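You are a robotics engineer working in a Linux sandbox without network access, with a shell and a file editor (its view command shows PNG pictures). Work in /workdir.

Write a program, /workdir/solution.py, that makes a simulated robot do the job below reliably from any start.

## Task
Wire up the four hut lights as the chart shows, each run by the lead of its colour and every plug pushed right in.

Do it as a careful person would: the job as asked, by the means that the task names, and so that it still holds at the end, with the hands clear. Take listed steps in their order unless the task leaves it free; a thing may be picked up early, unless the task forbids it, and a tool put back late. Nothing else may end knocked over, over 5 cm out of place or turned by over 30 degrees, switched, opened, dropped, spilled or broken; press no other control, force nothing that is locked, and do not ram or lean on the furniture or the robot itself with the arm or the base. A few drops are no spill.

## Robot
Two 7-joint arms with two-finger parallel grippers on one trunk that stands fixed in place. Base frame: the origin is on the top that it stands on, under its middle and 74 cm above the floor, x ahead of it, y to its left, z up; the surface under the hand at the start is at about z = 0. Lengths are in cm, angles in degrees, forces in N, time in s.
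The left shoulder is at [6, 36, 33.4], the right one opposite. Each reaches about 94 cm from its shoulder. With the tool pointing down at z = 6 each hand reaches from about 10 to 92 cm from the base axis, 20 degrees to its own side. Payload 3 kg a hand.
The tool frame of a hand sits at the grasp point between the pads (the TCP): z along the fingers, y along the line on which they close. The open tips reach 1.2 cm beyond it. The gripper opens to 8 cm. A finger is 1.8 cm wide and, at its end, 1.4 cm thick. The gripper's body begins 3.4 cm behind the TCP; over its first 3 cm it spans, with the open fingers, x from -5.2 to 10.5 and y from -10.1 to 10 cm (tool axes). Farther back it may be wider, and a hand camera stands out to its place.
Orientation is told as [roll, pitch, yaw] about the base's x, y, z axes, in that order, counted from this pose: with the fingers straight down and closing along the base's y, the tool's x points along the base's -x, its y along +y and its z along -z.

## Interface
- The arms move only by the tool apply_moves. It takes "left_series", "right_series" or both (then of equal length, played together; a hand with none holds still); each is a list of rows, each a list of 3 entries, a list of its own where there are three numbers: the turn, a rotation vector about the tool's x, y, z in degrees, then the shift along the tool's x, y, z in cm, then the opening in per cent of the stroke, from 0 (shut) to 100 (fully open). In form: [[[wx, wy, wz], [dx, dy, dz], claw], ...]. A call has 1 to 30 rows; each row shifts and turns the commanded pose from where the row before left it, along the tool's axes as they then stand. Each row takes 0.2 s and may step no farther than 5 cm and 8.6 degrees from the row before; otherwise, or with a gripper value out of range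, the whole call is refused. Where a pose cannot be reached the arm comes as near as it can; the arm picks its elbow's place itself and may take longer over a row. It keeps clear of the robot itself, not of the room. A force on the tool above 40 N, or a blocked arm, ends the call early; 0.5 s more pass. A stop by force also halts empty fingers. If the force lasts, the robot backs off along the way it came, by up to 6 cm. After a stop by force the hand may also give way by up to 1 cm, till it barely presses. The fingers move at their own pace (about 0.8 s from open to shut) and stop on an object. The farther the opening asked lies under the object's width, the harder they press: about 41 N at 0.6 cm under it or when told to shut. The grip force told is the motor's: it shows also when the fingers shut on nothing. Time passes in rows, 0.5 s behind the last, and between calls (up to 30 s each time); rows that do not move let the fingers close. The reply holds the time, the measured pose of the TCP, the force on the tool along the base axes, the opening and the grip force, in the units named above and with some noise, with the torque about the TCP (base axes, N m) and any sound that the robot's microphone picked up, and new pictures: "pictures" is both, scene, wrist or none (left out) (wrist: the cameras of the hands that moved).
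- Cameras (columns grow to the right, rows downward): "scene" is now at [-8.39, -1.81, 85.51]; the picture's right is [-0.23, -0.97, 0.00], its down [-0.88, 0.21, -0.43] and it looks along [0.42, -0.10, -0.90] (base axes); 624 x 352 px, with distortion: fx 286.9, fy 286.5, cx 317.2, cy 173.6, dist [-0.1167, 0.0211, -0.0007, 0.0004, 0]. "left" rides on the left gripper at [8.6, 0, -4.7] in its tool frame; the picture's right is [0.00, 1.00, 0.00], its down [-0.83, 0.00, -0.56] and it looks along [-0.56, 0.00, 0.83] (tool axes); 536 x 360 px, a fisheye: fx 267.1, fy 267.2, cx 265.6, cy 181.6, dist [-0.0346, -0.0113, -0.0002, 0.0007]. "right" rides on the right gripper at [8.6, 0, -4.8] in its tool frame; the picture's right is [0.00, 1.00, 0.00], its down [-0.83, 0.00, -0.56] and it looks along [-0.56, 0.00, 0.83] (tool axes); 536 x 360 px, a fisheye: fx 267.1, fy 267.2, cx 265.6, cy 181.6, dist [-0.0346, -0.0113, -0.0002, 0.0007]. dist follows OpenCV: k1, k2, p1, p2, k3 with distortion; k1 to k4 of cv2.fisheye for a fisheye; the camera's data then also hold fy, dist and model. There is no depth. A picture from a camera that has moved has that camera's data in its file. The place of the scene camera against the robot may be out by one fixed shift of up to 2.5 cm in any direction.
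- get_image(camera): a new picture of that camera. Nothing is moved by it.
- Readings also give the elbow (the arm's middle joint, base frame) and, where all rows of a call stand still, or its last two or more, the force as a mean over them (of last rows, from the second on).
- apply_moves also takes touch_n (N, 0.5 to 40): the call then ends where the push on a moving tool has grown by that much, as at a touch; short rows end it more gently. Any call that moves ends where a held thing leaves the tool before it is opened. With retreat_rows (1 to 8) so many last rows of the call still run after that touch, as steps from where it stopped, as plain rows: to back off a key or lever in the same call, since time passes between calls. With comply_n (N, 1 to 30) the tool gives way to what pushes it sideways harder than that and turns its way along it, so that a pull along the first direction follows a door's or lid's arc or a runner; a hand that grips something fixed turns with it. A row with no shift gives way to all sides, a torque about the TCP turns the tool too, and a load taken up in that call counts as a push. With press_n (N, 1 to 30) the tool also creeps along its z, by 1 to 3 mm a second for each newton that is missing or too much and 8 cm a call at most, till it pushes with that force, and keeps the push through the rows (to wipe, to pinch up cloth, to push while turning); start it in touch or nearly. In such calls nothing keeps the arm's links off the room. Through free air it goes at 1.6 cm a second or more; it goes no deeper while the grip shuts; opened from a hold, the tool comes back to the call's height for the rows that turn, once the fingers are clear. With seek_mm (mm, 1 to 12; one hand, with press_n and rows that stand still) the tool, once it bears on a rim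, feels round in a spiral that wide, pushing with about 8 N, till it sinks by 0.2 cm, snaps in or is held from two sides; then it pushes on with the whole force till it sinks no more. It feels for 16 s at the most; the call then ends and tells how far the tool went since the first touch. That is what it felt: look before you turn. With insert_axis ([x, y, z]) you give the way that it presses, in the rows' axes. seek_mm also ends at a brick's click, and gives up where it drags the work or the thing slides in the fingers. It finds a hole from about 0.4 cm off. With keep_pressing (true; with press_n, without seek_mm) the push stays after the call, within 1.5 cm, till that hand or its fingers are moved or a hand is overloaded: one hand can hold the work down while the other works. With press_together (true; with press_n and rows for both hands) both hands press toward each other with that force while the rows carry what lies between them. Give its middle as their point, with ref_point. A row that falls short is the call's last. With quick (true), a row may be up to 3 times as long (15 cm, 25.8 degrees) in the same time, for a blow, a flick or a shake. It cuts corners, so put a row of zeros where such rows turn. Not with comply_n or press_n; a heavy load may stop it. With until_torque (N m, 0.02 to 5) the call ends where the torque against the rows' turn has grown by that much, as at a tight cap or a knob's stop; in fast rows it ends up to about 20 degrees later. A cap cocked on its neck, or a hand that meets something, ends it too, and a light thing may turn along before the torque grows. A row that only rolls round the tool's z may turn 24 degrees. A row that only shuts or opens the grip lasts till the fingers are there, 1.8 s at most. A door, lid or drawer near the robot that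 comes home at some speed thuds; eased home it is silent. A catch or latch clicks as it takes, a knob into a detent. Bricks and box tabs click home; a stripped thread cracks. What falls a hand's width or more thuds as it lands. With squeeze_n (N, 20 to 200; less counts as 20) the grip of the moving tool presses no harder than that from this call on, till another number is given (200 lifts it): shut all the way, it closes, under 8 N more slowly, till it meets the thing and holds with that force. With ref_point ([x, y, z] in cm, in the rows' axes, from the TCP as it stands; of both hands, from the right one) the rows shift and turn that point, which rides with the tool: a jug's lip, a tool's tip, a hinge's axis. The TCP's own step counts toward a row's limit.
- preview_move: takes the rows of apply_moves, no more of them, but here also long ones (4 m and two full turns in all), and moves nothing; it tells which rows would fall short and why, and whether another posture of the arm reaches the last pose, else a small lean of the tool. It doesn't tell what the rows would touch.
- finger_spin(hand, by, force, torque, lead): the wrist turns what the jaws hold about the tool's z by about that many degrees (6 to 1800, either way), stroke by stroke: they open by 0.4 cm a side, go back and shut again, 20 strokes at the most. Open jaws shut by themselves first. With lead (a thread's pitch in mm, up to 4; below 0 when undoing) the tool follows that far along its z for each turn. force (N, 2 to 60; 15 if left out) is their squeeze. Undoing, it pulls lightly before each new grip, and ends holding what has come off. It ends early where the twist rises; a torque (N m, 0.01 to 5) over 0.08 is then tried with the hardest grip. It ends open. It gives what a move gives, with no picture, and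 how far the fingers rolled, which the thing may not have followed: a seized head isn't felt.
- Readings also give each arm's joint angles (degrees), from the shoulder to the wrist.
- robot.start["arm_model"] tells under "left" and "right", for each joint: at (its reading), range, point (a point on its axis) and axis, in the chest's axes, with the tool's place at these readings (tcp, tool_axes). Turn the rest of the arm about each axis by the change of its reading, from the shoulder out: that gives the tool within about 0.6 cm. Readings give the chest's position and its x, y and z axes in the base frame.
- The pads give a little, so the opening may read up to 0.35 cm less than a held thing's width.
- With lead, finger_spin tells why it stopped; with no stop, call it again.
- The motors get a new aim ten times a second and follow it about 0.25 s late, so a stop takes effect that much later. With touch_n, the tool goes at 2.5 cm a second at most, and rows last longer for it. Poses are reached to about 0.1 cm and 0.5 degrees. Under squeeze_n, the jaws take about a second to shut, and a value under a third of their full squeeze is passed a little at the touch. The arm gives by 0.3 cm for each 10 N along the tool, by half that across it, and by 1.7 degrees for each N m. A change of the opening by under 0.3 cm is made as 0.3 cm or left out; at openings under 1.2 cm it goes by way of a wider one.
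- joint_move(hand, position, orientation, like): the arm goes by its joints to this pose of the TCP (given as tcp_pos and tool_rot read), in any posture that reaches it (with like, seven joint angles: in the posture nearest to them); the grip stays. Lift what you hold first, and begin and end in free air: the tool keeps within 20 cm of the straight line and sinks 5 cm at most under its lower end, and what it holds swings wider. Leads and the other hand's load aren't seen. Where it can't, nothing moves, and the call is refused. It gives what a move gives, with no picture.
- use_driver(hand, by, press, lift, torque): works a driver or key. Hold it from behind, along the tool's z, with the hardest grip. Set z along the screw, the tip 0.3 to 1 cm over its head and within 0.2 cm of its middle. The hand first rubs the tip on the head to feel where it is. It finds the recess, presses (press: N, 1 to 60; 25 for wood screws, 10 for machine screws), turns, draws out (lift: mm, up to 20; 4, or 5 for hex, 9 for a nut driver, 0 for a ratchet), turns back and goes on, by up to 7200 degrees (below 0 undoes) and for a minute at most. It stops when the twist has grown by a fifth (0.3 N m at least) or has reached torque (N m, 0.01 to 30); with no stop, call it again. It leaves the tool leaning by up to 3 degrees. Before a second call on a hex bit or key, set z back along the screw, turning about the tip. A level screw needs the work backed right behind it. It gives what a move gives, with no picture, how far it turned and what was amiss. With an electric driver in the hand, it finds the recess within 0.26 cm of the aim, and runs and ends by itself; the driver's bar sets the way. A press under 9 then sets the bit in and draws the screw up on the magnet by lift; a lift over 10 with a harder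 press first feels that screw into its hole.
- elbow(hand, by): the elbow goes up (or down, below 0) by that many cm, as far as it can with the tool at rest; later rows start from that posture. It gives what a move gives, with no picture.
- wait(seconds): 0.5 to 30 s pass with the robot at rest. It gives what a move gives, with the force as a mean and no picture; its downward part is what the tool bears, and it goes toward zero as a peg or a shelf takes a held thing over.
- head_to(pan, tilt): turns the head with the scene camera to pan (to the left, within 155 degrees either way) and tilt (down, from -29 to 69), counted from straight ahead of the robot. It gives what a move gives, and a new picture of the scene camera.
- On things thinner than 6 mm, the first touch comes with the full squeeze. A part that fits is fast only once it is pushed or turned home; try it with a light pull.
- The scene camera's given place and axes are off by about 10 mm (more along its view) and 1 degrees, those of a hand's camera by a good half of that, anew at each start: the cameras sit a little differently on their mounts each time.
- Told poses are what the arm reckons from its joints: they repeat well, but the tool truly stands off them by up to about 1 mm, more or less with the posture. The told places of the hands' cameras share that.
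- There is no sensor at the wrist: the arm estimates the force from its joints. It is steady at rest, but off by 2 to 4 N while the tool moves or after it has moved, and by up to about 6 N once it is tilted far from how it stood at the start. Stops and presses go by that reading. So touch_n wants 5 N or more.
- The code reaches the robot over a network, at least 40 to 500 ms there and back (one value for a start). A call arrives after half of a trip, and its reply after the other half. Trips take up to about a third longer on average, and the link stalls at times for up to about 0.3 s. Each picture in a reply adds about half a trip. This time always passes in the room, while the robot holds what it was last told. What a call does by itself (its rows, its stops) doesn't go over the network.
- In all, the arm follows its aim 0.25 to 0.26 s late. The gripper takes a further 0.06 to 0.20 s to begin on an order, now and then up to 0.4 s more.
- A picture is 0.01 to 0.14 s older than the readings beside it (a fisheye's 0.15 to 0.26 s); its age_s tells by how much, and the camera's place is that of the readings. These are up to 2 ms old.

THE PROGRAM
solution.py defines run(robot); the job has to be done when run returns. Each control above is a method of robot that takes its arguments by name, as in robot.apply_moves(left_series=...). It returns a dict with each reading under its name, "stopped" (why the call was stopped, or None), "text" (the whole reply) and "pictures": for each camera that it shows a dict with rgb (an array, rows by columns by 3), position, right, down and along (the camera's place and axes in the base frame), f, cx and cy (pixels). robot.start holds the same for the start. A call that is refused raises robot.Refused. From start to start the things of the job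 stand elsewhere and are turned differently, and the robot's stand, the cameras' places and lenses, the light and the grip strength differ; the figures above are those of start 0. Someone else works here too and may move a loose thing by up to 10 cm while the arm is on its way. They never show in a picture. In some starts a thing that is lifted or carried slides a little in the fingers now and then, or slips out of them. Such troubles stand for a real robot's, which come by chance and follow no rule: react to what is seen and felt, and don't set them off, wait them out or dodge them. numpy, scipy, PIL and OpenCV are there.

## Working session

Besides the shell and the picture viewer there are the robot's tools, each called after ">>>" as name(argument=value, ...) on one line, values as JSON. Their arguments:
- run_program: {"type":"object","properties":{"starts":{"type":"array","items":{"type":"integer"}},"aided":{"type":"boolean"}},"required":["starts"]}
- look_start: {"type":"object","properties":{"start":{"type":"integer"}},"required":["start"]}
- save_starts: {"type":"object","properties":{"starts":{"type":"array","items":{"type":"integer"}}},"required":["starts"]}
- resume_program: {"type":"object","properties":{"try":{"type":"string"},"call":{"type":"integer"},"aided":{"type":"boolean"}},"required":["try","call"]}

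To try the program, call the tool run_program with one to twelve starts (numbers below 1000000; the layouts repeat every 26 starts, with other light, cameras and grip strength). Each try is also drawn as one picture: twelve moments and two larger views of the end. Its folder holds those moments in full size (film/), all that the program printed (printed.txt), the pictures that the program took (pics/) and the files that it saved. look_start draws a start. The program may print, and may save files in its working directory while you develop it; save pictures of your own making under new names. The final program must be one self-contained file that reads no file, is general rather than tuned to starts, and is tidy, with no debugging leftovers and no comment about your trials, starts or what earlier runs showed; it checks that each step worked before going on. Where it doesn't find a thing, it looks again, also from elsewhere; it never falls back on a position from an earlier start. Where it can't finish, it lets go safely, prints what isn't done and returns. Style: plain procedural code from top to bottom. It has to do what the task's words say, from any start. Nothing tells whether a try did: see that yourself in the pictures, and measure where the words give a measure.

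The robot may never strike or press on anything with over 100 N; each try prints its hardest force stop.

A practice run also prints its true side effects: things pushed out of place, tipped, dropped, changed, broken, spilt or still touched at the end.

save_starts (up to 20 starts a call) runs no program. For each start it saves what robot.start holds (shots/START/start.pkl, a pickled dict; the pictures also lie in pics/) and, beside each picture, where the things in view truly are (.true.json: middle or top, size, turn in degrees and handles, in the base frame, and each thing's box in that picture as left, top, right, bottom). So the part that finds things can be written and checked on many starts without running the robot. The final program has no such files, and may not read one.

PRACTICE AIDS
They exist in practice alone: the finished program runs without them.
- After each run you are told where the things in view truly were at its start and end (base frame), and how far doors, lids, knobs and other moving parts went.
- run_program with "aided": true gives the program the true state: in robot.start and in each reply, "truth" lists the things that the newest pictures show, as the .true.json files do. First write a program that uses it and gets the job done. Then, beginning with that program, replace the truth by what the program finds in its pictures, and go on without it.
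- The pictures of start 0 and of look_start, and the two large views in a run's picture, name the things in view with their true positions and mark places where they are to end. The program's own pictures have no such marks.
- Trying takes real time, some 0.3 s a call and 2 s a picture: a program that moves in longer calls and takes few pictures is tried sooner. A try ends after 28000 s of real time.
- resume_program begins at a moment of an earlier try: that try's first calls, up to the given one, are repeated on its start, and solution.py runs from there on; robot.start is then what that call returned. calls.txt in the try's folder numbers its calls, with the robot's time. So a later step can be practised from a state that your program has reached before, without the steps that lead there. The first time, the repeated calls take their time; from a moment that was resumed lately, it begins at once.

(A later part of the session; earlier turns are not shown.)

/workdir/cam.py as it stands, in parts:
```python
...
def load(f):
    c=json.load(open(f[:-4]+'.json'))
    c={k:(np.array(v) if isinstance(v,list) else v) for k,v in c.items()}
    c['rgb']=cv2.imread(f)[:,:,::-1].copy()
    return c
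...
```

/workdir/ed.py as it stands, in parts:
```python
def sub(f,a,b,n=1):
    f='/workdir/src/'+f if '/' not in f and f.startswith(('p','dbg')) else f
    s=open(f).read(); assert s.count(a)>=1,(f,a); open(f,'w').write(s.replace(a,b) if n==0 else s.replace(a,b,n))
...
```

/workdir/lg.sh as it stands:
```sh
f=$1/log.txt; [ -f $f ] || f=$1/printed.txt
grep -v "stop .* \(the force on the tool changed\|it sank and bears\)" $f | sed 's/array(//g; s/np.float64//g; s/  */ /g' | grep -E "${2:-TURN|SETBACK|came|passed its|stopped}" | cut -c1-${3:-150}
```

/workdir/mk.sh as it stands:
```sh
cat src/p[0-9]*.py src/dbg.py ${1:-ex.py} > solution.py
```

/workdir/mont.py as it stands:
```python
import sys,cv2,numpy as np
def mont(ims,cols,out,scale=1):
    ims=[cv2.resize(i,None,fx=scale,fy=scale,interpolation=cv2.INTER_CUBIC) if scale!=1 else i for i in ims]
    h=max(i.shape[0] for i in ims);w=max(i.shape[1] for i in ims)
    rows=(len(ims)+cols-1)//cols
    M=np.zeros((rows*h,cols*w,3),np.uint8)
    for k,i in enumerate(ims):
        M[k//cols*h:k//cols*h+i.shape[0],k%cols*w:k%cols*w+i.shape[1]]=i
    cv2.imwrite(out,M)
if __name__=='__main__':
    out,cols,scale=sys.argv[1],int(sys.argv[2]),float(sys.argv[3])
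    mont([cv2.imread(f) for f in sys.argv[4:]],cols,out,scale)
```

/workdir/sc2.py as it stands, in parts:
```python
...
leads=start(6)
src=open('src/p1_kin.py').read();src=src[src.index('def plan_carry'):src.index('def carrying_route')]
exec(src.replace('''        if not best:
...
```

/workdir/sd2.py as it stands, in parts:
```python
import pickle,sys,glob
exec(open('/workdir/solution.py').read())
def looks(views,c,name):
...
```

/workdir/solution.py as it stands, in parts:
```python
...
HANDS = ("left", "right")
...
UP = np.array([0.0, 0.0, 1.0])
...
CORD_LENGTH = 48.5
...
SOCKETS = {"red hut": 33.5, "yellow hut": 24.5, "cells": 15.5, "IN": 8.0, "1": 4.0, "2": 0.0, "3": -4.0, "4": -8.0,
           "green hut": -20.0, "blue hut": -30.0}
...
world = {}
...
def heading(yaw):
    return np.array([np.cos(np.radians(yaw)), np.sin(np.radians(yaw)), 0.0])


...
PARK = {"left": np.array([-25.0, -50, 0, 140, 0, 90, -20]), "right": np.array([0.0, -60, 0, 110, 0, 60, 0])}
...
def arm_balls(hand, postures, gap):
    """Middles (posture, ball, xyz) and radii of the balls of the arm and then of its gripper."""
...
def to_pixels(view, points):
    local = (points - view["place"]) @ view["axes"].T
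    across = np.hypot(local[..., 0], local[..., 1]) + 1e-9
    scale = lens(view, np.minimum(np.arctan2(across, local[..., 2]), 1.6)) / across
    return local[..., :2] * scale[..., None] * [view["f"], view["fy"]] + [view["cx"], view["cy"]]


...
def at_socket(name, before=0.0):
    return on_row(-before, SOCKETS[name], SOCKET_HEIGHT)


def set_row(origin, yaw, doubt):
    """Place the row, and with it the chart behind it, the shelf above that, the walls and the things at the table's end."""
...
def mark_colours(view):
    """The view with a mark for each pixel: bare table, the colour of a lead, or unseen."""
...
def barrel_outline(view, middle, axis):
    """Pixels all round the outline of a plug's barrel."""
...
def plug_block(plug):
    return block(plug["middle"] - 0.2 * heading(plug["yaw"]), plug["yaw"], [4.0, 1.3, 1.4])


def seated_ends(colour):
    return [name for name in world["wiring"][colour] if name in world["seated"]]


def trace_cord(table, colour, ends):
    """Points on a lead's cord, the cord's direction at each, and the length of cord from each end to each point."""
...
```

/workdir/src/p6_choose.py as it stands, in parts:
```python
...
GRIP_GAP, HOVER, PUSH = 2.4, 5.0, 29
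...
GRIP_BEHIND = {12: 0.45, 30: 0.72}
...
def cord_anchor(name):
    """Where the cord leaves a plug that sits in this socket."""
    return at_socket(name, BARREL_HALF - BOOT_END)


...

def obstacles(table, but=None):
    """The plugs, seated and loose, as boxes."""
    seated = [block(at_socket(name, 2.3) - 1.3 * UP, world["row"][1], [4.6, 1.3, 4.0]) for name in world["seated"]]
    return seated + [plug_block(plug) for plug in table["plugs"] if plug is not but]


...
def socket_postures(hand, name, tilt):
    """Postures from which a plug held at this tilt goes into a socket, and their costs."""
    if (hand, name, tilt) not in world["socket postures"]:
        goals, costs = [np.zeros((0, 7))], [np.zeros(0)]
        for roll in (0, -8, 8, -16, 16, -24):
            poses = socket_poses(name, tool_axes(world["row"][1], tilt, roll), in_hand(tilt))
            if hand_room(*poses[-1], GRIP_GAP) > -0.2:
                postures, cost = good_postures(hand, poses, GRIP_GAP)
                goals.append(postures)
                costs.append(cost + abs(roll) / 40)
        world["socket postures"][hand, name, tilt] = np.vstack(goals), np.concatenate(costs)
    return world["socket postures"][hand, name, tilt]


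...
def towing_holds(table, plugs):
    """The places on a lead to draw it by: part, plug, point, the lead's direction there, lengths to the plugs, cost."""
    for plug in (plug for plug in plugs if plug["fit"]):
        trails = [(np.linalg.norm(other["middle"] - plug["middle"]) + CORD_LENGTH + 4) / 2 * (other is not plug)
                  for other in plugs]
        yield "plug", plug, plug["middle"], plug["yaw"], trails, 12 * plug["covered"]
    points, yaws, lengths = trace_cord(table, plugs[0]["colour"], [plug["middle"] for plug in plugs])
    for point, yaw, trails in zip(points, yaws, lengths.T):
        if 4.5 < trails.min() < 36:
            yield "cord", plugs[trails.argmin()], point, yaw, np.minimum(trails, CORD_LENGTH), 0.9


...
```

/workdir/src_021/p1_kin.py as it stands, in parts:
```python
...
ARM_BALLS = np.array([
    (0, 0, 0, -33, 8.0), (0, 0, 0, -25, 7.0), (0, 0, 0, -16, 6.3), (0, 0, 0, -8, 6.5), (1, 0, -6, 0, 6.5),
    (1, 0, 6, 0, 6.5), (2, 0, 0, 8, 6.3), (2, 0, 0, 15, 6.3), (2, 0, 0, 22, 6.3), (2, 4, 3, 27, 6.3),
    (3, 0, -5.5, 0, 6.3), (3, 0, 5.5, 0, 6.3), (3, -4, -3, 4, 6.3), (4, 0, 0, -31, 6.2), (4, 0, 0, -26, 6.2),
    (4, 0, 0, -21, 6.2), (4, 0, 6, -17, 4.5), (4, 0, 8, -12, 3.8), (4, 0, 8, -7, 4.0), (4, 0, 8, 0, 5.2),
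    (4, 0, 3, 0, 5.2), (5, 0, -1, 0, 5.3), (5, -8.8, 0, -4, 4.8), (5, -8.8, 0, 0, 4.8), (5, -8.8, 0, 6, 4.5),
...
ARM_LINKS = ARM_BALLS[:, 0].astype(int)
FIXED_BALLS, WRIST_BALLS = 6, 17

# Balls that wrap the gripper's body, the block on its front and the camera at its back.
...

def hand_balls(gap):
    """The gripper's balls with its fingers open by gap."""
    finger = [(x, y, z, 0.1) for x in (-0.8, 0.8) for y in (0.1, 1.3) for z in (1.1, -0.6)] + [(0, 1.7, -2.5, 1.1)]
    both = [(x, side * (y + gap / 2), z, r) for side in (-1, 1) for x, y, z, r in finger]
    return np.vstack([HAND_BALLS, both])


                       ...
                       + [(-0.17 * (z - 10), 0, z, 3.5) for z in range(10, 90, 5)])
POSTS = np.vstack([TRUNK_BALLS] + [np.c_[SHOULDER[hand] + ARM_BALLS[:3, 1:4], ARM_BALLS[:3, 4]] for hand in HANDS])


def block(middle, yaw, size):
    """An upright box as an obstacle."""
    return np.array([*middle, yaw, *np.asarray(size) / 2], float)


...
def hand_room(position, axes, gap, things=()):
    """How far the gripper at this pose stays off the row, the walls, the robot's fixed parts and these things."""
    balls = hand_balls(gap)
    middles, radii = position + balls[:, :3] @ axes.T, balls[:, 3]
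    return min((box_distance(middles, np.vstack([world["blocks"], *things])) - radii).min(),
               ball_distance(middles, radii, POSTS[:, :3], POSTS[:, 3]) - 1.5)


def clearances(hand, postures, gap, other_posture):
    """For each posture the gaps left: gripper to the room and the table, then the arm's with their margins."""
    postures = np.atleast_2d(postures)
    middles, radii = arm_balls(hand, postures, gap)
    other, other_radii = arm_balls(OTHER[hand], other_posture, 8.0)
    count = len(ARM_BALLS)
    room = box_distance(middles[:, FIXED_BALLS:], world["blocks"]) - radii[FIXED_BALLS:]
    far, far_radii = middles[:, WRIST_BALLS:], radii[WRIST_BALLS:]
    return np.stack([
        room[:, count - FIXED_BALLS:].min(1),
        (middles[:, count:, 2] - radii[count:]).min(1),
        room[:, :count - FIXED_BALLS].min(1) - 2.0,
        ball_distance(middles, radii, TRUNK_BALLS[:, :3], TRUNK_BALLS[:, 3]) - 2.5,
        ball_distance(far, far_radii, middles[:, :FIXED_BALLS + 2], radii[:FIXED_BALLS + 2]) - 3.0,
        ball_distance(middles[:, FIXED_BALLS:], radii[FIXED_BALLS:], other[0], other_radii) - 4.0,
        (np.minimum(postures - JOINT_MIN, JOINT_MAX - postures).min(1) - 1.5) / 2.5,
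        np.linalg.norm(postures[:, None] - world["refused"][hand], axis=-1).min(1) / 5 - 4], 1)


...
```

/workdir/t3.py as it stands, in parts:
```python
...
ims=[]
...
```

```bash
cd /workdir; : > ex.py; sh mk.sh; cat > bh2.py <<'E'
from solution import *
world.update({"reading":{'t':0},"refused": {hand: np.full((1, 7), 999.0) for hand in HANDS}})
set_row(np.array([34.45,-8.5,0.]),0,0)
for tag,q in (('t30r-8 above',[72,58,6,73,-49,44,112]),('t30r-8 3.6',[72,58,6,74,-50,44,112]),('t30r-16 limit',[90,56,-19,83,-28,25,109]),('t25r-16 limit',[77,55,-3,81,-40,28,112]),('t25r-8 limit',[70,58,9,74,-46,43,108]),('t25r0 limit',[58,66,32,63,-63,63,106])):
    m,r=arm_balls('left',np.array(q,float),2.4);o,ro=arm_balls('right',PARK['right'],8)
    d=cdist(m[0],o[0])-r[:,None]-ro
    print(tag)
    for j in range(8):
        i=d[:,j].argmin();print('    other',j,o[0,j].round(1),ro[j],'own',i,m[0,i].round(1),r[i],'gap %.1f'%d[i,j]) if d[i,j]<5.5 else 0
E
python bh2.py
```

```text
t30r-8 above
    other 0 [  6.  -36.    0.4] 8.0 own 73 [ 18.9 -38.4   7. ] 1.8 gap 4.9
    other 1 [  6.  -36.    8.4] 7.0 own 73 [ 18.9 -38.4   7. ] 1.8 gap 4.4
    other 2 [  6.  -36.   17.4] 6.3 own 19 [ 15.5 -25.2  20.3] 5.2 gap 3.2
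    other 3 [  6.  -36.   25.4] 6.5 own 22 [ 17.2 -35.5  27.4] 4.8 gap 0.1
    other 4 [  6.  -42.   33.4] 6.5 own 22 [ 17.2 -35.5  27.4] 4.8 gap 3.0
    other 5 [  6.  -30.   33.4] 6.5 own 22 [ 17.2 -35.5  27.4] 4.8 gap 2.5
t30r-8 3.6
    other 0 [  6.  -36.    0.4] 8.0 own 73 [ 18.8 -37.8   6.2] 1.8 gap 4.3
    other 1 [  6.  -36.    8.4] 7.0 own 73 [ 18.8 -37.8   6.2] 1.8 gap 4.3
    other 2 [  6.  -36.   17.4] 6.3 own 23 [ 19.  -35.6  23.2] 4.8 gap 3.1
    other 3 [  6.  -36.   25.4] 6.5 own 22 [ 16.9 -35.1  26.6] 4.8 gap -0.3
    other 4 [  6.  -42.   33.4] 6.5 own 22 [ 16.9 -35.1  26.6] 4.8 gap 3.3
    other 5 [  6.  -30.   33.4] 6.5 own 22 [ 16.9 -35.1  26.6] 4.8 gap 2.6
t30r-16 limit
    other 0 [  6.  -36.    0.4] 8.0 own 73 [ 17.8 -37.9   7.2] 1.8 gap 3.9
    other 1 [  6.  -36.    8.4] 7.0 own 73 [ 17.8 -37.9   7.2] 1.8 gap 3.2
    other 2 [  6.  -36.   17.4] 6.3 own 23 [ 18.1 -33.2  23.6] 4.8 gap 2.8
    other 3 [  6.  -36.   25.4] 6.5 own 22 [ 16.2 -32.2  27. ] 4.8 gap -0.3
    other 4 [  6.  -42.   33.4] 6.5 own 22 [ 16.2 -32.2  27. ] 4.8 gap 4.2
    other 5 [  6.  -30.   33.4] 6.5 own 22 [ 16.2 -32.2  27. ] 4.8 gap 0.9
t25r-16 limit
    other 0 [  6.  -36.    0.4] 8.0 own 73 [ 17.6 -38.    7.5] 1.8 gap 4.0
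    other 1 [  6.  -36.    8.4] 7.0 own 73 [ 17.6 -38.    7.5] 1.8 gap 3.0
    other 2 [  6.  -36.   17.4] 6.3 own 23 [ 19.4 -33.2  23.9] 4.8 gap 4.1
    other 3 [  6.  -36.   25.4] 6.5 own 22 [ 17.8 -32.2  27.4] 4.8 gap 1.2
    other 4 [  6.  -42.   33.4] 6.5 own 22 [ 17.8 -32.2  27.4] 4.8 gap 5.2
    other 5 [  6.  -30.   33.4] 6.5 own 22 [ 17.8 -32.2  27.4] 4.8 gap 2.1
t25r-8 limit
    other 0 [  6.  -36.    0.4] 8.0 own 73 [ 17.6 -38.    7.1] 1.8 gap 3.7
    other 1 [  6.  -36.    8.4] 7.0 own 73 [ 17.6 -38.    7.1] 1.8 gap 3.0
    other 2 [  6.  -36.   17.4] 6.3 own 19 [ 15.  -25.2  20.5] 5.2 gap 2.9
    other 3 [  6.  -36.   25.4] 6.5 own 22 [ 17.7 -35.2  27.6] 4.8 gap 0.6
    other 4 [  6.  -42.   33.4] 6.5 own 22 [ 17.7 -35.2  27.6] 4.8 gap 3.4
    other 5 [  6.  -30.   33.4] 6.5 own 22 [ 17.7 -35.2  27.6] 4.8 gap 2.7
t25r0 limit
    other 1 [  6.  -36.    8.4] 7.0 own 73 [ 19.2 -38.6   8.3] 1.8 gap 4.7
    other 2 [  6.  -36.   17.4] 6.3 own 19 [ 16.  -27.8  23. ] 5.2 gap 2.6
    other 3 [  6.  -36.   25.4] 6.5 own 19 [ 16.  -27.8  23. ] 5.2 gap 1.5
    other 4 [  6.  -42.   33.4] 6.5 own 22 [ 19.1 -38.3  29. ] 4.8 gap 3.0
    other 5 [  6.  -30.   33.4] 6.5 own 19 [ 16.  -27.8  23. ] 5.2 gap 2.9
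```

```bash
cd /workdir; python - <<'E'
from ed import *
sub('p1_kin.py','''FIXED_BALLS, WRIST_BALLS = 6, 17
''','''FIXED_BALLS, WRIST_BALLS = 6, 17
''')
sub('p1_kin.py','''def hand_balls(gap):''','''def hand_balls(gap):''')
sub('p1_kin.py','''    count = len(ARM_BALLS)
    room''','''    other_radii += np.r_[BASE_MARGINS, np.full(len(other_radii) - FIXED_BALLS, 4.0)]
    count = len(ARM_BALLS)
    room''')
sub('p1_kin.py','other[0], other_radii) - 4.0,','other[0], other_radii),')
sub('p1_kin.py','''for hand in HANDS])


def block''','''for hand in HANDS])

# How far one arm keeps off each ball of the other arm's base.
BASE_MARGINS = 4.0, 3.5, 2.5, 0.0, 1.5, 1.5


def block''')
sub('p6_choose.py','''def obstacles(table, but=None):
    """The plugs, seated and loose, as boxes."""
    seated = [block(at_socket(name, 2.3) - 1.3 * UP, world["row"][1], [4.6, 1.3, 4.0]) for name in world["seated"]]
    return seated + [plug_block(plug) for plug in table["plugs"] if plug is not but]
''','''def seated_block(name):
    return block(at_socket(name, 2.3) - 1.3 * UP, world["row"][1], [4.6, 1.3, 4.0])


def obstacles(table, but=None):
    """The plugs, seated and loose, as boxes."""
    return [seated_block(name) for name in world["seated"]] + [plug_block(plug) for plug in table["plugs"] if plug is not but]
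''')
sub('p6_choose.py','''        for roll in (0, -8, 8, -16, 16, -24):
''','''        neighbours = [seated_block(other) for other in SOCKETS if other != name]
        for roll in (0, -5, 5, -10, 10, -16, 16):
''')
sub('p6_choose.py','if hand_room(*poses[-1], GRIP_GAP) > -0.2:','if hand_room(*poses[-1], GRIP_GAP, neighbours) > -0.2:')
sub('p6_choose.py','''    points, yaws, lengths = trace_cord(table, plugs[0]["colour"], [plug["middle"] for plug in plugs])
    for point, yaw, trails in zip(points, yaws, lengths.T):
''','''    anchors = [cord_anchor(name) for name in seated_ends(plugs[0]["colour"])]
    points, yaws, lengths = trace_cord(table, plugs[0]["colour"], [plug["middle"] for plug in plugs] + anchors)
    if anchors:
        lengths = np.maximum(lengths[:1], CORD_LENGTH - lengths[1:])
    for point, yaw, trails in zip(points, yaws, lengths.T):
''')
E
sh mk.sh; cat > sp.py <<'E'
from solution import *
world.update({"reading":{'t':0},"refused": {hand: np.full((1, 7), 999.0) for hand in HANDS}})
for o in ((34.45,-8.5),(39.45,-8.5),(39.45,-13.5),(39.45,-18.5)):
    world["socket postures"]={}
    set_row(np.array([*o,0.]),0,0)
    print(o)
    for n in SOCKETS:
        print('  %-11s'%n,*['%s%d: %3d %5.2f |'%(h[0],t,len(socket_postures(h,n,t)[1]),socket_postures(h,n,t)[1].min(initial=9)) for h in HANDS for t in GRIP_BEHIND])
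E
python sp.py | grep "hut\|("; sed -i 's/world.update(D\[.world.\]);/world["wiring"]=WIRING;world.update(D["world"]);/' ld.py; python ld.py runs/022_start139 6 11 12 13 16 24 25 26 | cut -c1-170; grep -h "passed its" runs/01[3-9]*/log.txt runs/02*/log.txt | cut -c1-60; awk '$1>=185 && $1<=212' runs/022_start139/log.txt | cut -c1-200
```

```text
(34.45, -8.5)
  red hut     l12:   0  9.00 | l30:  79  1.15 | r12:   0  9.00 | r30:   6  1.84 |
  yellow hut  l12:   0  9.00 | l30: 316  0.30 | r12:   0  9.00 | r30:  51  0.75 |
  green hut   l12:   0  9.00 | l30:  66  1.18 | r12:   0  9.00 | r30:  36  2.19 |
  blue hut    l12:   0  9.00 | l30:  21  1.36 | r12:   0  9.00 | r30:   0  9.00 |
(39.45, -8.5)
  red hut     l12:   0  9.00 | l30: 200  0.27 | r12:   0  9.00 | r30: 107  0.40 |
  yellow hut  l12:   0  9.00 | l30: 531  0.14 | r12:   0  9.00 | r30: 114  0.43 |
  green hut   l12:   0  9.00 | l30: 114  0.27 | r12:   0  9.00 | r30: 119  0.45 |
  blue hut    l12:   0  9.00 | l30:  55  0.51 | r12:   0  9.00 | r30:  42  1.25 |
(39.45, -13.5)
  red hut     l12:   0  9.00 | l30: 391  0.16 | r12:   0  9.00 | r30: 117  0.38 |
  yellow hut  l12:   0  9.00 | l30: 507  0.27 | r12:   0  9.00 | r30: 166  0.50 |
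  green hut   l12:   0  9.00 | l30: 102  0.25 | r12:   0  9.00 | r30:  66  0.96 |
  blue hut    l12:   0  9.00 | l30:  16  1.01 | r12:   0  9.00 | r30: 130  0.76 |
(39.45, -18.5)
  red hut     l12:   0  9.00 | l30: 512  0.17 | r12:   0  9.00 | r30: 115  0.42 |
  yellow hut  l12:   0  9.00 | l30: 465  0.33 | r12:   0  9.00 | r30: 248  0.54 |
  green hut   l12:   0  9.00 | l30:  55  0.47 | r12:   0  9.00 | r30:  82  0.72 |
  blue hut    l12:   0  9.00 | l30:   0  9.00 | r12:   0  9.00 | r30: 338  0.41 |
370 TURN 6 green [ 20.7 -17.2] -87 left green hut turn 0 tilt 30 tips 0.12 cost 0.98 cpu 1.6
680 TURN 11 blue [32.6 38.1] -88 left blue hut turn 20 tilt 30 tips 0.12 cost 3.97 cpu 1.8
743 TURN 12 blue [22.3 17.8] -78 left tow plug [22.3 17.8] to [22.4 -5.5] turn 160 tilt 30 tips 0.33 cost 0.19 cpu 1.4
788 TURN 13 blue [22.2 -6.1] -72 left blue hut turn 0 tilt 30 tips 0.12 cost 3.78 cpu 5.3
915 TURN 16 blue [ 16.3 -11.5] -87 left tow plug [ 16.3 -11.5] to [ 22.4 -11.5] turn 0 tilt 8 tips 0.33 cost 3.64 cpu 1.3
1277 no carry
1277 no route for blue left blue hut [22.32  4.    0.7 ] 41 30
1277 no carry
1277 no route for blue left blue hut [22.32  4.    0.7 ] 61 30
1277 no carry
1277 no route for blue left blue hut [22.32  4.    0.7 ] -19 30
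1277 TURN 24 blue [22.5  4.1] 21 left tow plug [22.5  4.1] to [22.4 -2.5] turn -180 tilt 8 tips 0.33 cost 6.20 cpu 2.0
1320 no carry
1320 no route for blue left blue hut [22.08 -2.1   0.7 ] 21 30
1320 TURN 25 blue [22.3 -2.1] 1 left blue hut turn -40 tilt 30 tips 0.12 cost 3.85 cpu 1.2
1363 TURN 26 blue [20.3 -8.3] -18 left blue hut turn -40 tilt 30 tips 0.12 cost 3.71 cpu 1.1
4 stop left stopped in row 3 (left hand): the force on the t
848 stop left stopped in row 5 (left hand): the force on the
2152 stop left stopped in row 3 (left hand): the force on th
191 TURN 2 blue [34.4 52.3] 111 left tow plug [34.4 52.3] to [17.3 88.5] turn -180 tilt 8 tips 0.33 cost 3.09 cpu 6.0
191 no route left [53.8 62.9 27.7 47.1  2.1 83.6 69.1] 1 [[-110.   16.   64.  165.  -33.   13.  -83.]] [ -0.7 -59.9   0.1 109.9   1.   60.2  -0.8]
191 SETBACK the left arm found no way
212 TURN 3 blue [34.3 52.4] 113 left tow plug [34.3 52.4] to [17.3 88.5] turn -180 tilt 8 tips 0.33 cost 4.41 cpu 4.3
```

```bash
cd /workdir; for f in runs/01[567]*/log.txt runs/022*/log.txt; do grep -A3 "TURN.*tow cord" $f | grep -E "TURN|shut|SETBACK|stop" | sed 's/  */ /g' | awk '/TURN/{for(i=1;i<=NF;i++) if($i=="tilt") t=$(i+1); next} {print "tilt",t,$0}' | cut -c1-110; done; for s in 107 134 147; do echo $s; sh lg.sh runs/022_start$s "TURN|SETBACK|press|came|refused|follow|wiggle" 120; done
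```

```text
tilt 8 390 stop left stopped in row 5 (left hand): the force on the tool changed by as much as was asked; the 
tilt 8 391 shut 0.19 short 0.13 [33.97 5.44 1.38] [0.3 0.7 0.3]
tilt 30 450 stop left stopped in row 6 (left hand): the force on the tool changed by as much as was asked; the
tilt 30 451 shut 0.13 short 0.13 [28.96 20.88 1.54] [ 1. -0.2 0.6]
tilt -12 987 stop left stopped in row 6 (left hand): the force on the tool changed by as much as was asked; th
tilt -12 988 shut 0.22 short 0.08 [32.3 56.68 1.38] [-0.6 0.8 0. ]
tilt 8 1039 stop left stopped in row 6 (left hand): the force on the tool changed by as much as was asked; the
tilt 8 1040 shut 0.14 short 0.11 [31.85 59.21 1.37] [0.4 0.7 0.4]
tilt 30 1153 shut 0.18 short 0.08 [32.44 47.16 1.52] [-0.7 0.9 -0.5]
tilt 30 385 shut 0.18 short 0.14 [34. 12.15 1.57] [0.2 0. 2.9]
tilt 30 678 shut 0.22 short 0.07 [30.33 57.57 1.51] [ 0.1 -1.9 4. ]
tilt 8 728 shut 0.26 short 0.10 [ 23.31 -14.9 1.35] [-0.3 0.6 1.4]
tilt 8 830 shut 0.18 short 0.08 [27.01 8.84 1.33] [-0.7 -0.3 2.9]
tilt 30 376 stop left stopped in row 6 (left hand): the force on the tool changed by as much as was asked; the
tilt 30 378 shut 0.0 short 0.38 [35.97 -6.07 1.8 ] [-0.2 1.7 5.2]
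tilt -12 495 shut 0.24 short 0.08 [ 36.62 -27.65 1.37] [-0.8 0.9 4.9]
tilt -12 546 shut 0.27 short 0.11 [32.77 -3.54 1.41] [-1.3 0.1 4.8]
tilt 8 653 stop right stopped in row 5 (right hand): the force on the tool changed by as much as was asked; th
tilt 8 654 shut 0.24 short 0.18 [30.38 13.76 1.44] [ 2.6 -1.7 1.1]
tilt -12 411 shut 0.21 short 0.11 [ 15.98 -13.5 1.41] [-1.2 1.3 3.2]
tilt 8 275 stop left stopped in row 6 (left hand): the force on the tool changed by as much as was asked; the 
tilt 8 277 shut 0.25 short 0.11 [19.41 22.04 1.33] [ 0.8 0.3 -0.4]
tilt 30 336 shut 0.13 short 0.10 [18.73 -6.28 1.52] [ 0.2 -1.3 4.8]
tilt 8 848 stop left stopped in row 5 (left hand): the force on the tool passed its limit at 40 N (the reading
tilt 8 849 shut 0.21 short 0.09 [28.15 63.81 1.34] [0.5 0.3 1.1]
tilt 8 1092 shut 0.25 short 0.12 [22.3 8.71 1.36] [ 0.7 -0.8 0.9]
tilt 30 2250 shut 0.27 short 0.06 [18.3 23.8 1.48] [ 0. -0.9 4.5]
tilt 8 2453 shut 0.23 short 0.12 [ 16.88 -10.79 1.35] [0.4 2.3 4.3]
tilt 8 2460 stop left stopped in row 3 (left hand): the force on the tool changed by as much as was asked; the
tilt 30 2906 stop left stopped in row 6 (left hand): the force on the tool changed by as much as was asked; th
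tilt 30 2907 shut 0.25 short 0.41 [20.91 -5.88 1.81] [ 1.6 -1.6 2.5]
tilt 8 2950 stop left stopped in row 6 (left hand): the force on the tool changed by as much as was asked; the
tilt 8 2951 shut 0.25 short 0.14 [ 22.39 -10. 1.37] [0.1 1.2 3.3]
tilt 8 2958 stop left stopped in row 3 (left hand): the force on the tool changed by as much as was asked; the
tilt 8 3067 stop left stopped in row 6 (left hand): the force on the tool changed by as much as was asked; the
tilt 8 3069 shut 0.27 short 0.27 [16.5 -8.37 1.54] [-1.5 0.3 3.4]
tilt 30 3112 stop left stopped in row 5 (left hand): the force on the tool changed by as much as was asked; th
tilt 30 3113 shut 0.2 short 0.41 [12.35 -4.22 1.85] [ 0.6 -0.9 1.8]
tilt 8 3195 stop left stopped in row 5 (left hand): the force on the tool changed by as much as was asked; the
tilt 8 3196 shut 0.23 short 0.41 [ 21. -14.89 1.67] [-0.7 -0.4 3. ]
tilt 8 3203 stop left stopped in row 3 (left hand): the held thing left the tool; the commanded pose is now th
tilt 30 3365 stop left stopped in row 5 (left hand): the force on the tool changed by as much as was asked; th
tilt 30 3366 shut 0.23 short 0.09 [ 9.77 -8.82 1.52] [ 0.8 -2. 1.8]
107
121 TURN 0 black [26.1 12.5] 89 left tow plug [26.1 12.5] to [40.4 89.5] turn -180 tilt -12 tips 0.33 cost 2.59 cpu 1.9
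178 TURN 1 yellow [33.8 10.2] 81 left tow plug [33.8 10.2] to [47.4 95.5] turn -40 tilt 8 tips 0.33 cost 3.02 cpu 3.8
239 TURN 2 red [25.3 28.8] 88 left tow plug [25.3 28.8] to [ 33.4 101.5] turn 20 tilt 8 tips 0.33 cost 3.82 cpu 2.1
297 TURN 3 blue [37.3 11.8] 89 right tow plug [37.3 11.8] to [23.4 19.5] turn -90 tilt 30 tips 0.33 cost 8.06 cpu 2.5
320 SETBACK it does not lie as it did
341 TURN 4 blue [37. 11.9] 90 left tow cord [36.8 -6.6] to [22.4 64.8] turn -119 tilt 30 tips -0.05 cost 6.74 cpu 4.6
357 refused right [ 16. -39. 6. 104. 11. 70. 26.] [ 0. -60. 0. 110. 0. 60. 0.] [ 4.1 75.8 6.5 18.9 26.7 37.6 15. ]
378 SETBACK the fingers did not get it
403 TURN 5 blue [37.3 11.8] 91 right tow plug [37.3 11.8] to [23.4 19.5] turn -90 tilt 30 tips 0.33 cost 9.06 cpu 2.7
434 SETBACK the fingers did not get it
460 TURN 6 blue [ 37.1 -41.5] -89 left tow cord [ 36.8 -27.9] to [ 17.4 -16.5] turn -178 tilt -12 tips -0.05 cost 10.03 
471 refused right [ 23. -20. 23. 97. 3. 77. 40.] [ 0. -60. 0. 110. 0. 60. 0.] [ 2.5 64.1 5.2 15.7 26.7 17.3 15. ]
473 refused right [ 11. -40. 12. 103. 2. 69. 20.] [ 0. -60. 0. 110. 0. 60. 0.] [ 3.8 75.1 8.2 18.1 26.7 36.7 15. ]
529 TURN 7 blue [38.5 13.1] 0 left tow cord [33. -3.3] to [22.4 65.2] turn -145 tilt -12 tips -0.05 cost 6.41 cpu 3.9
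589 TURN 8 green [31.6 21.3] 79 right tow plug [31.6 21.3] to [25.4 22.5] turn -20 tilt 30 tips 0.33 cost 1.20 cpu 1.0
614 SETBACK it does not lie as it did
638 TURN 9 green [31.3 21.6] 84 right tow cord [30.4 13.9] to [21.4 16.5] turn -29 tilt 8 tips -0.05 cost 1.47 cpu 0.7
683 TURN 10 green [ 28.8 -27.4] -79 left green hut turn 0 tilt 30 tips 0.12 cost 1.54 cpu 1.1
744 TURN 11 green [25.8 13.2] 79 right 4 turn 0 tilt 12 tips 0.12 cost 1.23 cpu 1.9
760 SETBACK it does not lie as it did
783 TURN 12 green [25.6 13.3] 90 right 4 turn 0 tilt 30 tips 0.12 cost 2.18 cpu 1.1
846 TURN 13 blue [20. 31.8] -74 right tow plug [20. 31.8] to [21.4 -1.5] turn -140 tilt 30 tips 0.33 cost -0.45 cpu 1.3
859 SETBACK it does not lie as it did
880 TURN 14 blue [35.9 59.7] -43 left tow plug [35.9 59.7] to [ 27.4 -25.5] turn 0 tilt -12 tips 0.33 cost -0.88 cpu 1.8
935 TURN 15 blue [ 27.8 -26.4] -43 left blue hut turn -20 tilt 30 tips 0.12 cost 1.77 cpu 1.1
993 TURN 16 blue [20.8 2.1] 89 right 2 turn 40 tilt 12 tips 0.12 cost 1.60 cpu 3.0
1058 TURN 17 black [34.1 36.6] -90 left IN turn 0 tilt 30 tips 0.12 cost 2.04 cpu 1.7
1074 SETBACK it does not lie as it did
1093 TURN 18 black [34.4 36.3] -89 left IN turn 0 tilt 12 tips 0.12 cost 2.82 cpu 1.9
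1159 TURN 19 black [30.6 40.3] 78 right cells turn 0 tilt 12 tips 0.12 cost 1.53 cpu 1.5
1223 TURN 20 yellow [37.4 43.5] -97 left 1 turn 0 tilt 12 tips 0.12 cost 1.52 cpu 2.0
1233 refused right [ 26. -20. 21. 99. 3. 68. 32.] [ 5. -52. 4. 108. 1. 62. 6.] [ 2.1 65.7 4.5 15.5 27.3 16.4 18.1]
1246 SETBACK it does not lie as it did
1265 TURN 21 yellow [37.7 43.2] -98 left 1 turn 0 tilt 30 tips 0.12 cost 2.64 cpu 1.5
1334 TURN 22 yellow [30.1 37.3] 79 right yellow hut turn -20 tilt 30 tips 0.12 cost 1.97 cpu 1.2
1359 SETBACK it does not lie as it did
1377 TURN 23 yellow [29.8 37.6] 78 left yellow hut turn 40 tilt 30 tips 0.12 cost 2.99 cpu 1.2
1445 TURN 24 red [31.4 48.7] -91 left 3 turn 0 tilt 12 tips 0.12 cost 1.71 cpu 1.5
1504 TURN 25 red [23.7 28.1] 88 right red hut turn 0 tilt 30 tips 0.12 cost 2.96 cpu 1.9
134
100 TURN 0 black [26.2 8.9] 96 left tow plug [26.2 8.9] to [33.2 89.4] turn -180 tilt 8 tips 0.33 cost 2.82 cpu 3.5
155 TURN 1 yellow [33.7 16.2] 90 left tow plug [33.7 16.2] to [47.2 95.4] turn -90 tilt 30 tips 0.33 cost 3.15 cpu 1.4
185 follow stopped left [ 39. 24. -62. 139. -152. -1. -201.] [ 45.9 21.6 -66.1 140.2 -153.6 -6. -199. ] stopped (left ha
185 SETBACK the left arm was stopped on its way
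205 TURN 2 yellow [46.1 52.6] 63 left tow plug [46.1 52.6] to [47.2 95.4] turn 0 tilt 8 tips 0.33 cost 1.75 cpu 5.6
261 TURN 3 red [39.9 48. ] -76 left tow plug [39.9 48. ] to [ 40.2 101.4] turn 0 tilt 8 tips 0.33 cost 2.26 cpu 9.8
328 TURN 4 blue [29.8 17.7] 96 left tow plug [29.8 17.7] to [22.2 83.4] turn -160 tilt 30 tips 0.33 cost 3.88 cpu 1.7
387 TURN 5 green [11.9 0.3] 106 left tow cord [ 16.1 -13.8] to [27.3 19.4] turn -1 tilt -12 tips -0.05 cost 1.22 cpu 8.2
448 TURN 6 green [ 23.7 -18.4] -110 left green hut turn 0 tilt 30 tips 0.12 cost 0.29 cpu 1.2
499 TURN 7 green [18.9 11.7] 101 right 4 turn -20 tilt 12 tips 0.12 cost 1.51 cpu 1.5
552 TURN 8 blue [32.2 31.3] -78 right tow plug [32.2 31.3] to [27.3 22.4] turn -180 tilt 8 tips 0.33 cost 3.41 cpu 0.7
595 TURN 9 blue [27.3 22.2] -73 right tow plug [27.3 22.2] to [27.4 -7.6] turn 0 tilt 8 tips 0.33 cost -2.09 cpu 1.5
648 TURN 10 blue [27.4 -7.6] -78 left tow plug [27.4 -7.6] to [ 27.4 -25.6] turn 0 tilt 8 tips 0.33 cost 2.20 cpu 2.4
702 TURN 11 blue [ 27.2 -25.5] -81 left blue hut turn 0 tilt 30 tips 0.12 cost 1.96 cpu 1.1
753 TURN 12 blue [24.9 2.9] 93 right 2 turn 0 tilt 12 tips 0.12 cost 1.01 cpu 2.0
809 TURN 13 black [29.6 36.7] -92 left IN turn 0 tilt 12 tips 0.12 cost 2.29 cpu 1.7
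875 TURN 14 black [25.8 40.3] 92 right cells turn 40 tilt 30 tips 0.12 cost 2.19 cpu 1.5
940 TURN 15 yellow [39.9 43.5] -106 left 1 turn 0 tilt 12 tips 0.12 cost 1.49 cpu 1.5
949 refused right [ 14. -39. 11. 101. 3. 66. 16.] [ 0. -60. 0. 110. 0. 60. 0.] [ 3.9 76.8 8. 18. 26.7 36.9 15. ]
1006 TURN 16 yellow [35.5 36.6] 72 left yellow hut turn 20 tilt 30 tips 0.12 cost 1.81 cpu 1.9
1010 SETBACK the left arm found no way
1026 TURN 17 yellow [35.5 36.6] 72 right yellow hut turn -20 tilt 30 tips 0.12 cost 3.07 cpu 0.8
1085 TURN 18 red [35.8 45.9] -98 left 3 turn 0 tilt 12 tips 0.12 cost 1.66 cpu 2.0
1095 refused right [ 19. -32. 16. 100. 2. 66. 23.] [ 0. -60. 0. 110. 0. 60. 0.] [ 3.4 73.6 6.8 16.5 26.7 28.4 15. ]
1153 TURN 19 red [25.9 28.6] 82 right red hut turn 0 tilt 30 tips 0.12 cost 1.87 cpu 1.2
1217 refused right [ 17. -37. 13. 103. 4. 65. 20.] [ 0. -60. 0. 110. 0. 60. 0.] [ 3.5 74.2 7.5 17.5 26.7 33.2 15. ]
147
106 TURN 0 yellow [32.2 9.4] 106 left tow plug [32.2 9.4] to [47.2 95.5] turn 40 tilt -12 tips 0.33 cost 2.85 cpu 2.0
128 refused left [ 48. 18. 9. 142. 141. -11. 60.] [ 30. -10. 18. 160. 150. -3. 39.] [ 2.3 5.2 5.8 13.2 7.1 23.9 4.8]
168 TURN 1 black [28.6 3.8] 90 left tow plug [28.6 3.8] to [33.2 89.5] turn -180 tilt -12 tips 0.33 cost 2.79 cpu 5.1
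225 TURN 2 red [29.2 27.7] 101 left tow plug [29.2 27.7] to [ 40.2 101.5] turn 0 tilt -12 tips 0.33 cost 3.20 cpu 1.9
235 follow off left [ 33.1 0.3 -0.8 161.3 150.6 -20.1 -29.5] 1
286 TURN 3 blue [38.3 54.5] 71 left tow plug [38.3 54.5] to [22.2 83.4] turn 0 tilt 8 tips 0.33 cost 3.05 cpu 1.5
335 TURN 4 green [34.1 8.2] -84 left tow plug [34.1 8.2] to [ 27.6 -16.6] turn 90 tilt 8 tips 0.33 cost -2.32 cpu 1.6
386 TURN 5 green [ 25.6 -17.6] -162 left tow plug [ 25.6 -17.6] to [ 19.6 -16.6] turn 0 tilt 8 tips 0.33 cost 1.82 cpu 0
432 TURN 6 green [ 19.7 -16.6] -172 left green hut turn 0 tilt 30 tips 0.12 cost 2.32 cpu 1.5
489 TURN 7 green [29.4 14.9] 103 left 4 turn -40 tilt 12 tips 0.33 cost 2.23 cpu 1.4
544 TURN 8 red [32.5 35. ] 79 left tow plug [32.5 35. ] to [ 40.2 101.5] turn 0 tilt 8 tips 0.33 cost 3.42 cpu 3.2
604 TURN 9 blue [22.3 -0.9] -101 left tow plug [22.3 -0.9] to [ 27.6 -25.6] turn 0 tilt 8 tips 0.33 cost 1.19 cpu 0.8
648 TURN 10 blue [ 27.7 -25.5] -94 right blue hut turn 0 tilt 30 tips 0.12 cost 2.17 cpu 0.6
669 SETBACK the right arm found no way
695 TURN 11 blue [ 27.6 -25.5] -92 left tow plug [ 27.6 -25.5] to [ 29.6 -34.5] turn 0 tilt 8 tips 0.33 cost 2.24 cpu 0.
703 refused right [ 17. -36. 12. 103. 5. 66. 17.] [ 0. -60. 0. 110. 0. 60. 0.] [ 3.6 74.3 7.4 17.7 26.7 33.4 15. ]
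749 TURN 12 blue [25.9 16.6] 91 right 2 turn 0 tilt 12 tips 0.12 cost 2.64 cpu 1.6
806 TURN 13 blue [ 29.8 -36. ] -42 left blue hut turn -20 tilt 30 tips 0.12 cost 2.80 cpu 0.7
814 refused right [ 35. -35. 4. 134. 12. 56. 31.] [ 4. -71. 1. 138. 1. 61. -3.] [ 2.3 49. 3.2 18.9 20. 28. 10.7]
815 refused right [ 19. -53. 3. 136. 7. 59. 14.] [ 4. -71. 1. 138. 1. 61. -3.] [ 4.2 58.8 3.5 18.9 20. 37.7 10.7]
871 TURN 14 black [27.4 35.1] -90 left IN turn 0 tilt 12 tips 0.12 cost 2.34 cpu 1.4
922 TURN 15 black [24.1 39.9] 79 left cells turn 40 tilt 30 tips 0.12 cost 3.83 cpu 1.8
964 wiggle True [-0.19 0.05 -0.12] 1.21 [-28.7 2.7 5.8]
991 TURN 16 yellow [42.4 43.3] -95 left 1 turn 0 tilt 12 tips 0.12 cost 1.20 cpu 1.4
1048 TURN 17 yellow [31.5 37.6] 84 right yellow hut turn -20 tilt 30 tips 0.33 cost 2.17 cpu 0.8
1094 wiggle False [-0.08 0.18 -0.76] 1.24 [-29.7 -5.2 -2.7]
1137 SETBACK it did not go in
1164 TURN 18 yellow [32.3 38.1] 53 right yellow hut turn 0 tilt 30 tips 0.33 cost 3.16 cpu 0.5
1212 wiggle False [-0.43 -0.1 -0.85] 1.22 [-29.3 -7. 0.1]
1229 wiggle False [0.03 0.28 0.68] 1.21 [-29.9 -0.3 -4. ]
1245 wiggle False [0.14 0.35 0.61] 1.21 [-30.7 -3.9 -1.7]
1247 SETBACK it did not go in
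1273 TURN 19 yellow [32.2 37.7] 52 right tow plug [32.2 37.7] to [23.4 19.4] turn 0 tilt 8 tips 0.33 cost 3.75 cpu 0.6
1322 TURN 20 yellow [23.1 19.6] 87 left yellow hut turn 0 tilt 30 tips 0.12 cost 1.18 cpu 0.9
1330 refused right [ 16. -36. 14. 103. 4. 66. 20.] [ 0. -60. 0. 110. 0. 60. 0.] [ 3.5 73.7 7.4 17.3 26.7 32.4 15. ]
1395 TURN 21 red [29. 34.7] -102 left 3 turn 0 tilt 12 tips 0.12 cost 2.14 cpu 1.7
1449 TURN 22 red [25.5 28.3] 82 right red hut turn 0 tilt 30 tips 0.12 cost 1.86 cpu 1.2
```

```bash
cd /workdir; head -4 runs/022_start107/log.txt; grep -E "hover fit" runs/022_start107/log.txt | sed 's/  */ /g' | tr '\n' ';'; echo; grep -B3 "follow stopped" runs/022_start134/log.txt | cut -c1-500; awk '$1>=1048 && $1<=1250' runs/022_start147/log.txt | grep -v "stop right" | sed 's/  */ /g' | cut -c1-170; cat raw.py; ls runs/022_start107/*hover* | tr '\n' ' '
```

```text
91 mount [ 0.52 -0.02 -0.13 -0.12 -0.2  -0.12] 736 0.17
91 mount [-0.68 -0.08  0.43  0.81 -0.09 -0.05] 1385 0.21
91 row [ 39.42 -13.46   0.  ] 0.03 [0.36 0.5  0.5  0.5  0.5  0.5  0.5  0.5  0.22 0.14] [0.03 0.03 0.   0.01 0.01 0.01 0.01 0.02 0.08 0.09]
99 chart ['yellow', 'blue', 'red', 'green'] [0.115, 0.1, 0.1] [0.6, 0.71, 0.5, 0.68] [0.05, 0.08, 0.0, 0.19]
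131 hover fit [ 0.06 -0.03 -0.17] 4 0.95;194 hover fit [ 0.02 0.01 -0.05] 0 0.95;252 hover fit [-0.04 -0. 0.02] 0 0.95;320 hover fit [-0. -0. 0.] 0 0.17;427 hover fit [-0.08 -0.02 0.22] 0 0.93;614 hover fit [-0.04 0.04 0. ] 6 0.5;704 hover fit [ 0.09 0.02 -0.04] 3 0.87;760 hover fit [-0.15 0.07 0. ] -3 0.5;795 hover fit [0. 0. 0.] 0 0.78;859 hover fit [0. 0. 0.] 0 0.0;895 hover fit [-0.01 -0.31 0.29] -8 0.77;945 hover fit [ 0.08 -0.07 -0.14] -5 0.97;1009 hover fit [-0.01 0.01 -0.1 ] 5 0.95;1074 hover fit [ 0.15 -0.06 0.02] -19 0.48;1110 hover fit [ 0.07 -0.05 -0.18] -6 0.97;1177 hover fit [-0.17 0.11 0.42] -7 0.62;1246 hover fit [0.15 0.03 0. ] -13 0.3;1281 hover fit [ 0.1 -0.02 -0.03] 0 0.9;1359 hover fit [-0.04 0.04 0. ] 0 0.12;1395 hover fit [0.05 0.06 0. ] 0 0.48;1454 hover fit [ 0.11 -0.01 -0.09] -1 0.95;1527 hover fit [-0.06 -0.1 0.22] -5 0.22;
155 TURN 1 yellow [33.7 16.2] 90 left tow plug [33.7 16.2] to [47.2 95.4] turn -90 tilt 30 tips 0.33 cost 3.15 cpu 1.4
170 hover fit [-0.03  0.09  0.03] 0 0.95
177 shut 4.49 short 0.10 [33.08 16.28  1.78] [-0.2  1.3  1.7]
185 follow stopped left [  39.   24.  -62.  139. -152.   -1. -201.] [  45.9   21.6  -66.1  140.2 -153.6   -6.  -199. ] stopped (left hand): the held thing left the tool; the commanded pose is now the measured one
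1048 TURN 17 yellow [31.5 37.6] 84 right yellow hut turn -20 tilt 30 tips 0.33 cost 2.17 cpu 0.8
1069 hover fit [0. 0.01 0. ] 0 0.7
1076 shut 1.23 short 0.08 [31.16 36.99 1.79] [-1.1 1.4 0.3]
1089 seek yellow hut [-0.23 0. -0.6 ] 1.23 [-1.2 1.6 -1.3] [': [1.41, -0.01, -0.65]']
1094 wiggle False [-0.08 0.18 -0.76] 1.24 [-29.7 -5.2 -2.7]
1114 seek yellow hut [ 0.01 -0.39 0.43] 1.24 [-8.7 0.3 -0.7] ['h: [0.04, -0.35, 0.39]']
1134 seek yellow hut [ 0.03 -0.52 0.03] 1.24 [-8. 2.8 5.1] ['h: [0.05, -0.56, 0.12]']
1137 SETBACK it did not go in
1164 TURN 18 yellow [32.3 38.1] 53 right yellow hut turn 0 tilt 30 tips 0.33 cost 3.16 cpu 0.5
1178 hover fit [-0.06 0.01 0.22] 0 0.82
1184 shut 1.22 short 0.07 [31.72 37.59 1.81] [-1.6 1.2 2.1]
1208 seek yellow hut [-0.63 -0.09 -0.69] 1.22 [-5.1 0.6 -1.6] [': [0.22, -0.17, -0.68]']
1212 wiggle False [-0.43 -0.1 -0.85] 1.22 [-29.3 -7. 0.1]
1224 seek yellow hut [-0.18 0.2 0.87] 1.22 [-2.9 3.1 -0.8] ['ch: [0.48, 0.14, 0.65]']
1229 wiggle False [0.03 0.28 0.68] 1.21 [-29.9 -0.3 -4. ]
1240 seek yellow hut [0.03 0.23 0.69] 1.21 [-3. 2.1 -0.2] ['ch: [0.51, 0.17, 0.63]']
1245 wiggle False [0.14 0.35 0.61] 1.21 [-30.7 -3.9 -1.7]
1247 SETBACK it did not go in
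import sys,pickle,cv2,numpy as np,glob
from mont import mont
d=sys.argv[1];ims=[]
for a in sys.argv[2:]:
    if a[0]=='h':
        v,p=pickle.load(open(sorted(glob.glob(d+'/d*hover.pkl'))[int(a[1:])],'rb'));V=[v]
    else:
        t,_,k=a.partition(':');V=pickle.load(open(d+'/turn%02d.pkl'%int(t),'rb'))['views']
        V=sorted(V,key=lambda v:-v['place'][1])
        if k: V=[V[int(k)]]
    for v in V:
        i=v['rgb'][::-1,::-1,::-1].copy();cv2.putText(i,a,(4,18),0,.6,(255,0,255),2);ims.append(i)
mont(ims,3,'v/b.png',1.1)
runs/022_start107/d001_hover.pkl runs/022_start107/d002_hover.pkl runs/022_start107/d003_hover.pkl runs/022_start107/d004_hover.pkl runs/022_start107/d005_hover.pkl runs/022_start107/d006_hover.pkl runs/022_start107/d007_hover.pkl runs/022_start107/d008_hover.pkl runs/022_start107/d009_hover.pkl runs/022_start107/d010_hover.pkl runs/022_start107/d011_hover.pkl runs/022_start107/d012_hover.pkl runs/022_start107/d013_hover.pkl runs/022_start107/d014_hover.pkl runs/022_start107/d015_hover.pkl runs/022_start107/d016_hover.pkl runs/022_start107/d017_hover.pkl runs/022_start107/d018_hover.pkl runs/022_start107/d019_hover.pkl runs/022_start107/d020_hover.pkl runs/022_start107/d021_hover.pkl runs/022_start107/d022_hover.pkl runs/022_start107/d023_hover.pkl runs/022_start107/d024_hover.pkl runs/022_start107/d025_hover.pkl runs/022_start107/d026_hover.pkl 
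```

```bash
cd /workdir; cat > hv.py <<'E'
import sys,glob
exec(open('/workdir/solution.py').read())
from mont import mont
d=sys.argv[1];ims=[]
D=pickle.load(open(d+'/turn00.pkl','rb'));world.update(D['world']);world['reading']=D['reading'];set_row(*world['row'],0)
PAL=np.zeros((256,3),np.uint8);PAL[:]=(90,60,90);PAL[0]=(235,235,235);PAL[1]=(0,0,230);PAL[2]=(0,190,240);PAL[3]=(0,170,0);PAL[4]=(230,80,0);PAL[5]=(0,0,0)
fs=sorted(glob.glob(d+'/d*hover.pkl'))
for a in sys.argv[2:]:
    v,p=pickle.load(open(fs[int(a)],'rb'));v=mark_colours(v)
    c=to_pixels(v,p['middle']).astype(int);x0=int(np.clip(c[0]-110,0,536-220));y0=int(np.clip(c[1]-80,0,200))
    o=np.int32(barrel_outline(v,p['middle'],heading(p['yaw'])))
    i=v['rgb'][...,::-1].copy();m=PAL[v['marks']].copy()
    for k in (i,m): cv2.polylines(k,[o],True,(255,0,255),1)
    im=np.hstack([k[y0:y0+160,x0:x0+220][::-1,::-1] for k in (i,m)]).copy();cv2.putText(im,a+' '+p['colour'],(4,14),0,.5,(255,0,255),1);ims.append(im)
mont(ims,3,'v/a.png',1.2)
E
python hv.py runs/022_start107 3 5 8 11 13 14 17 19 20 22 23 25
```

```text
(no output)
```

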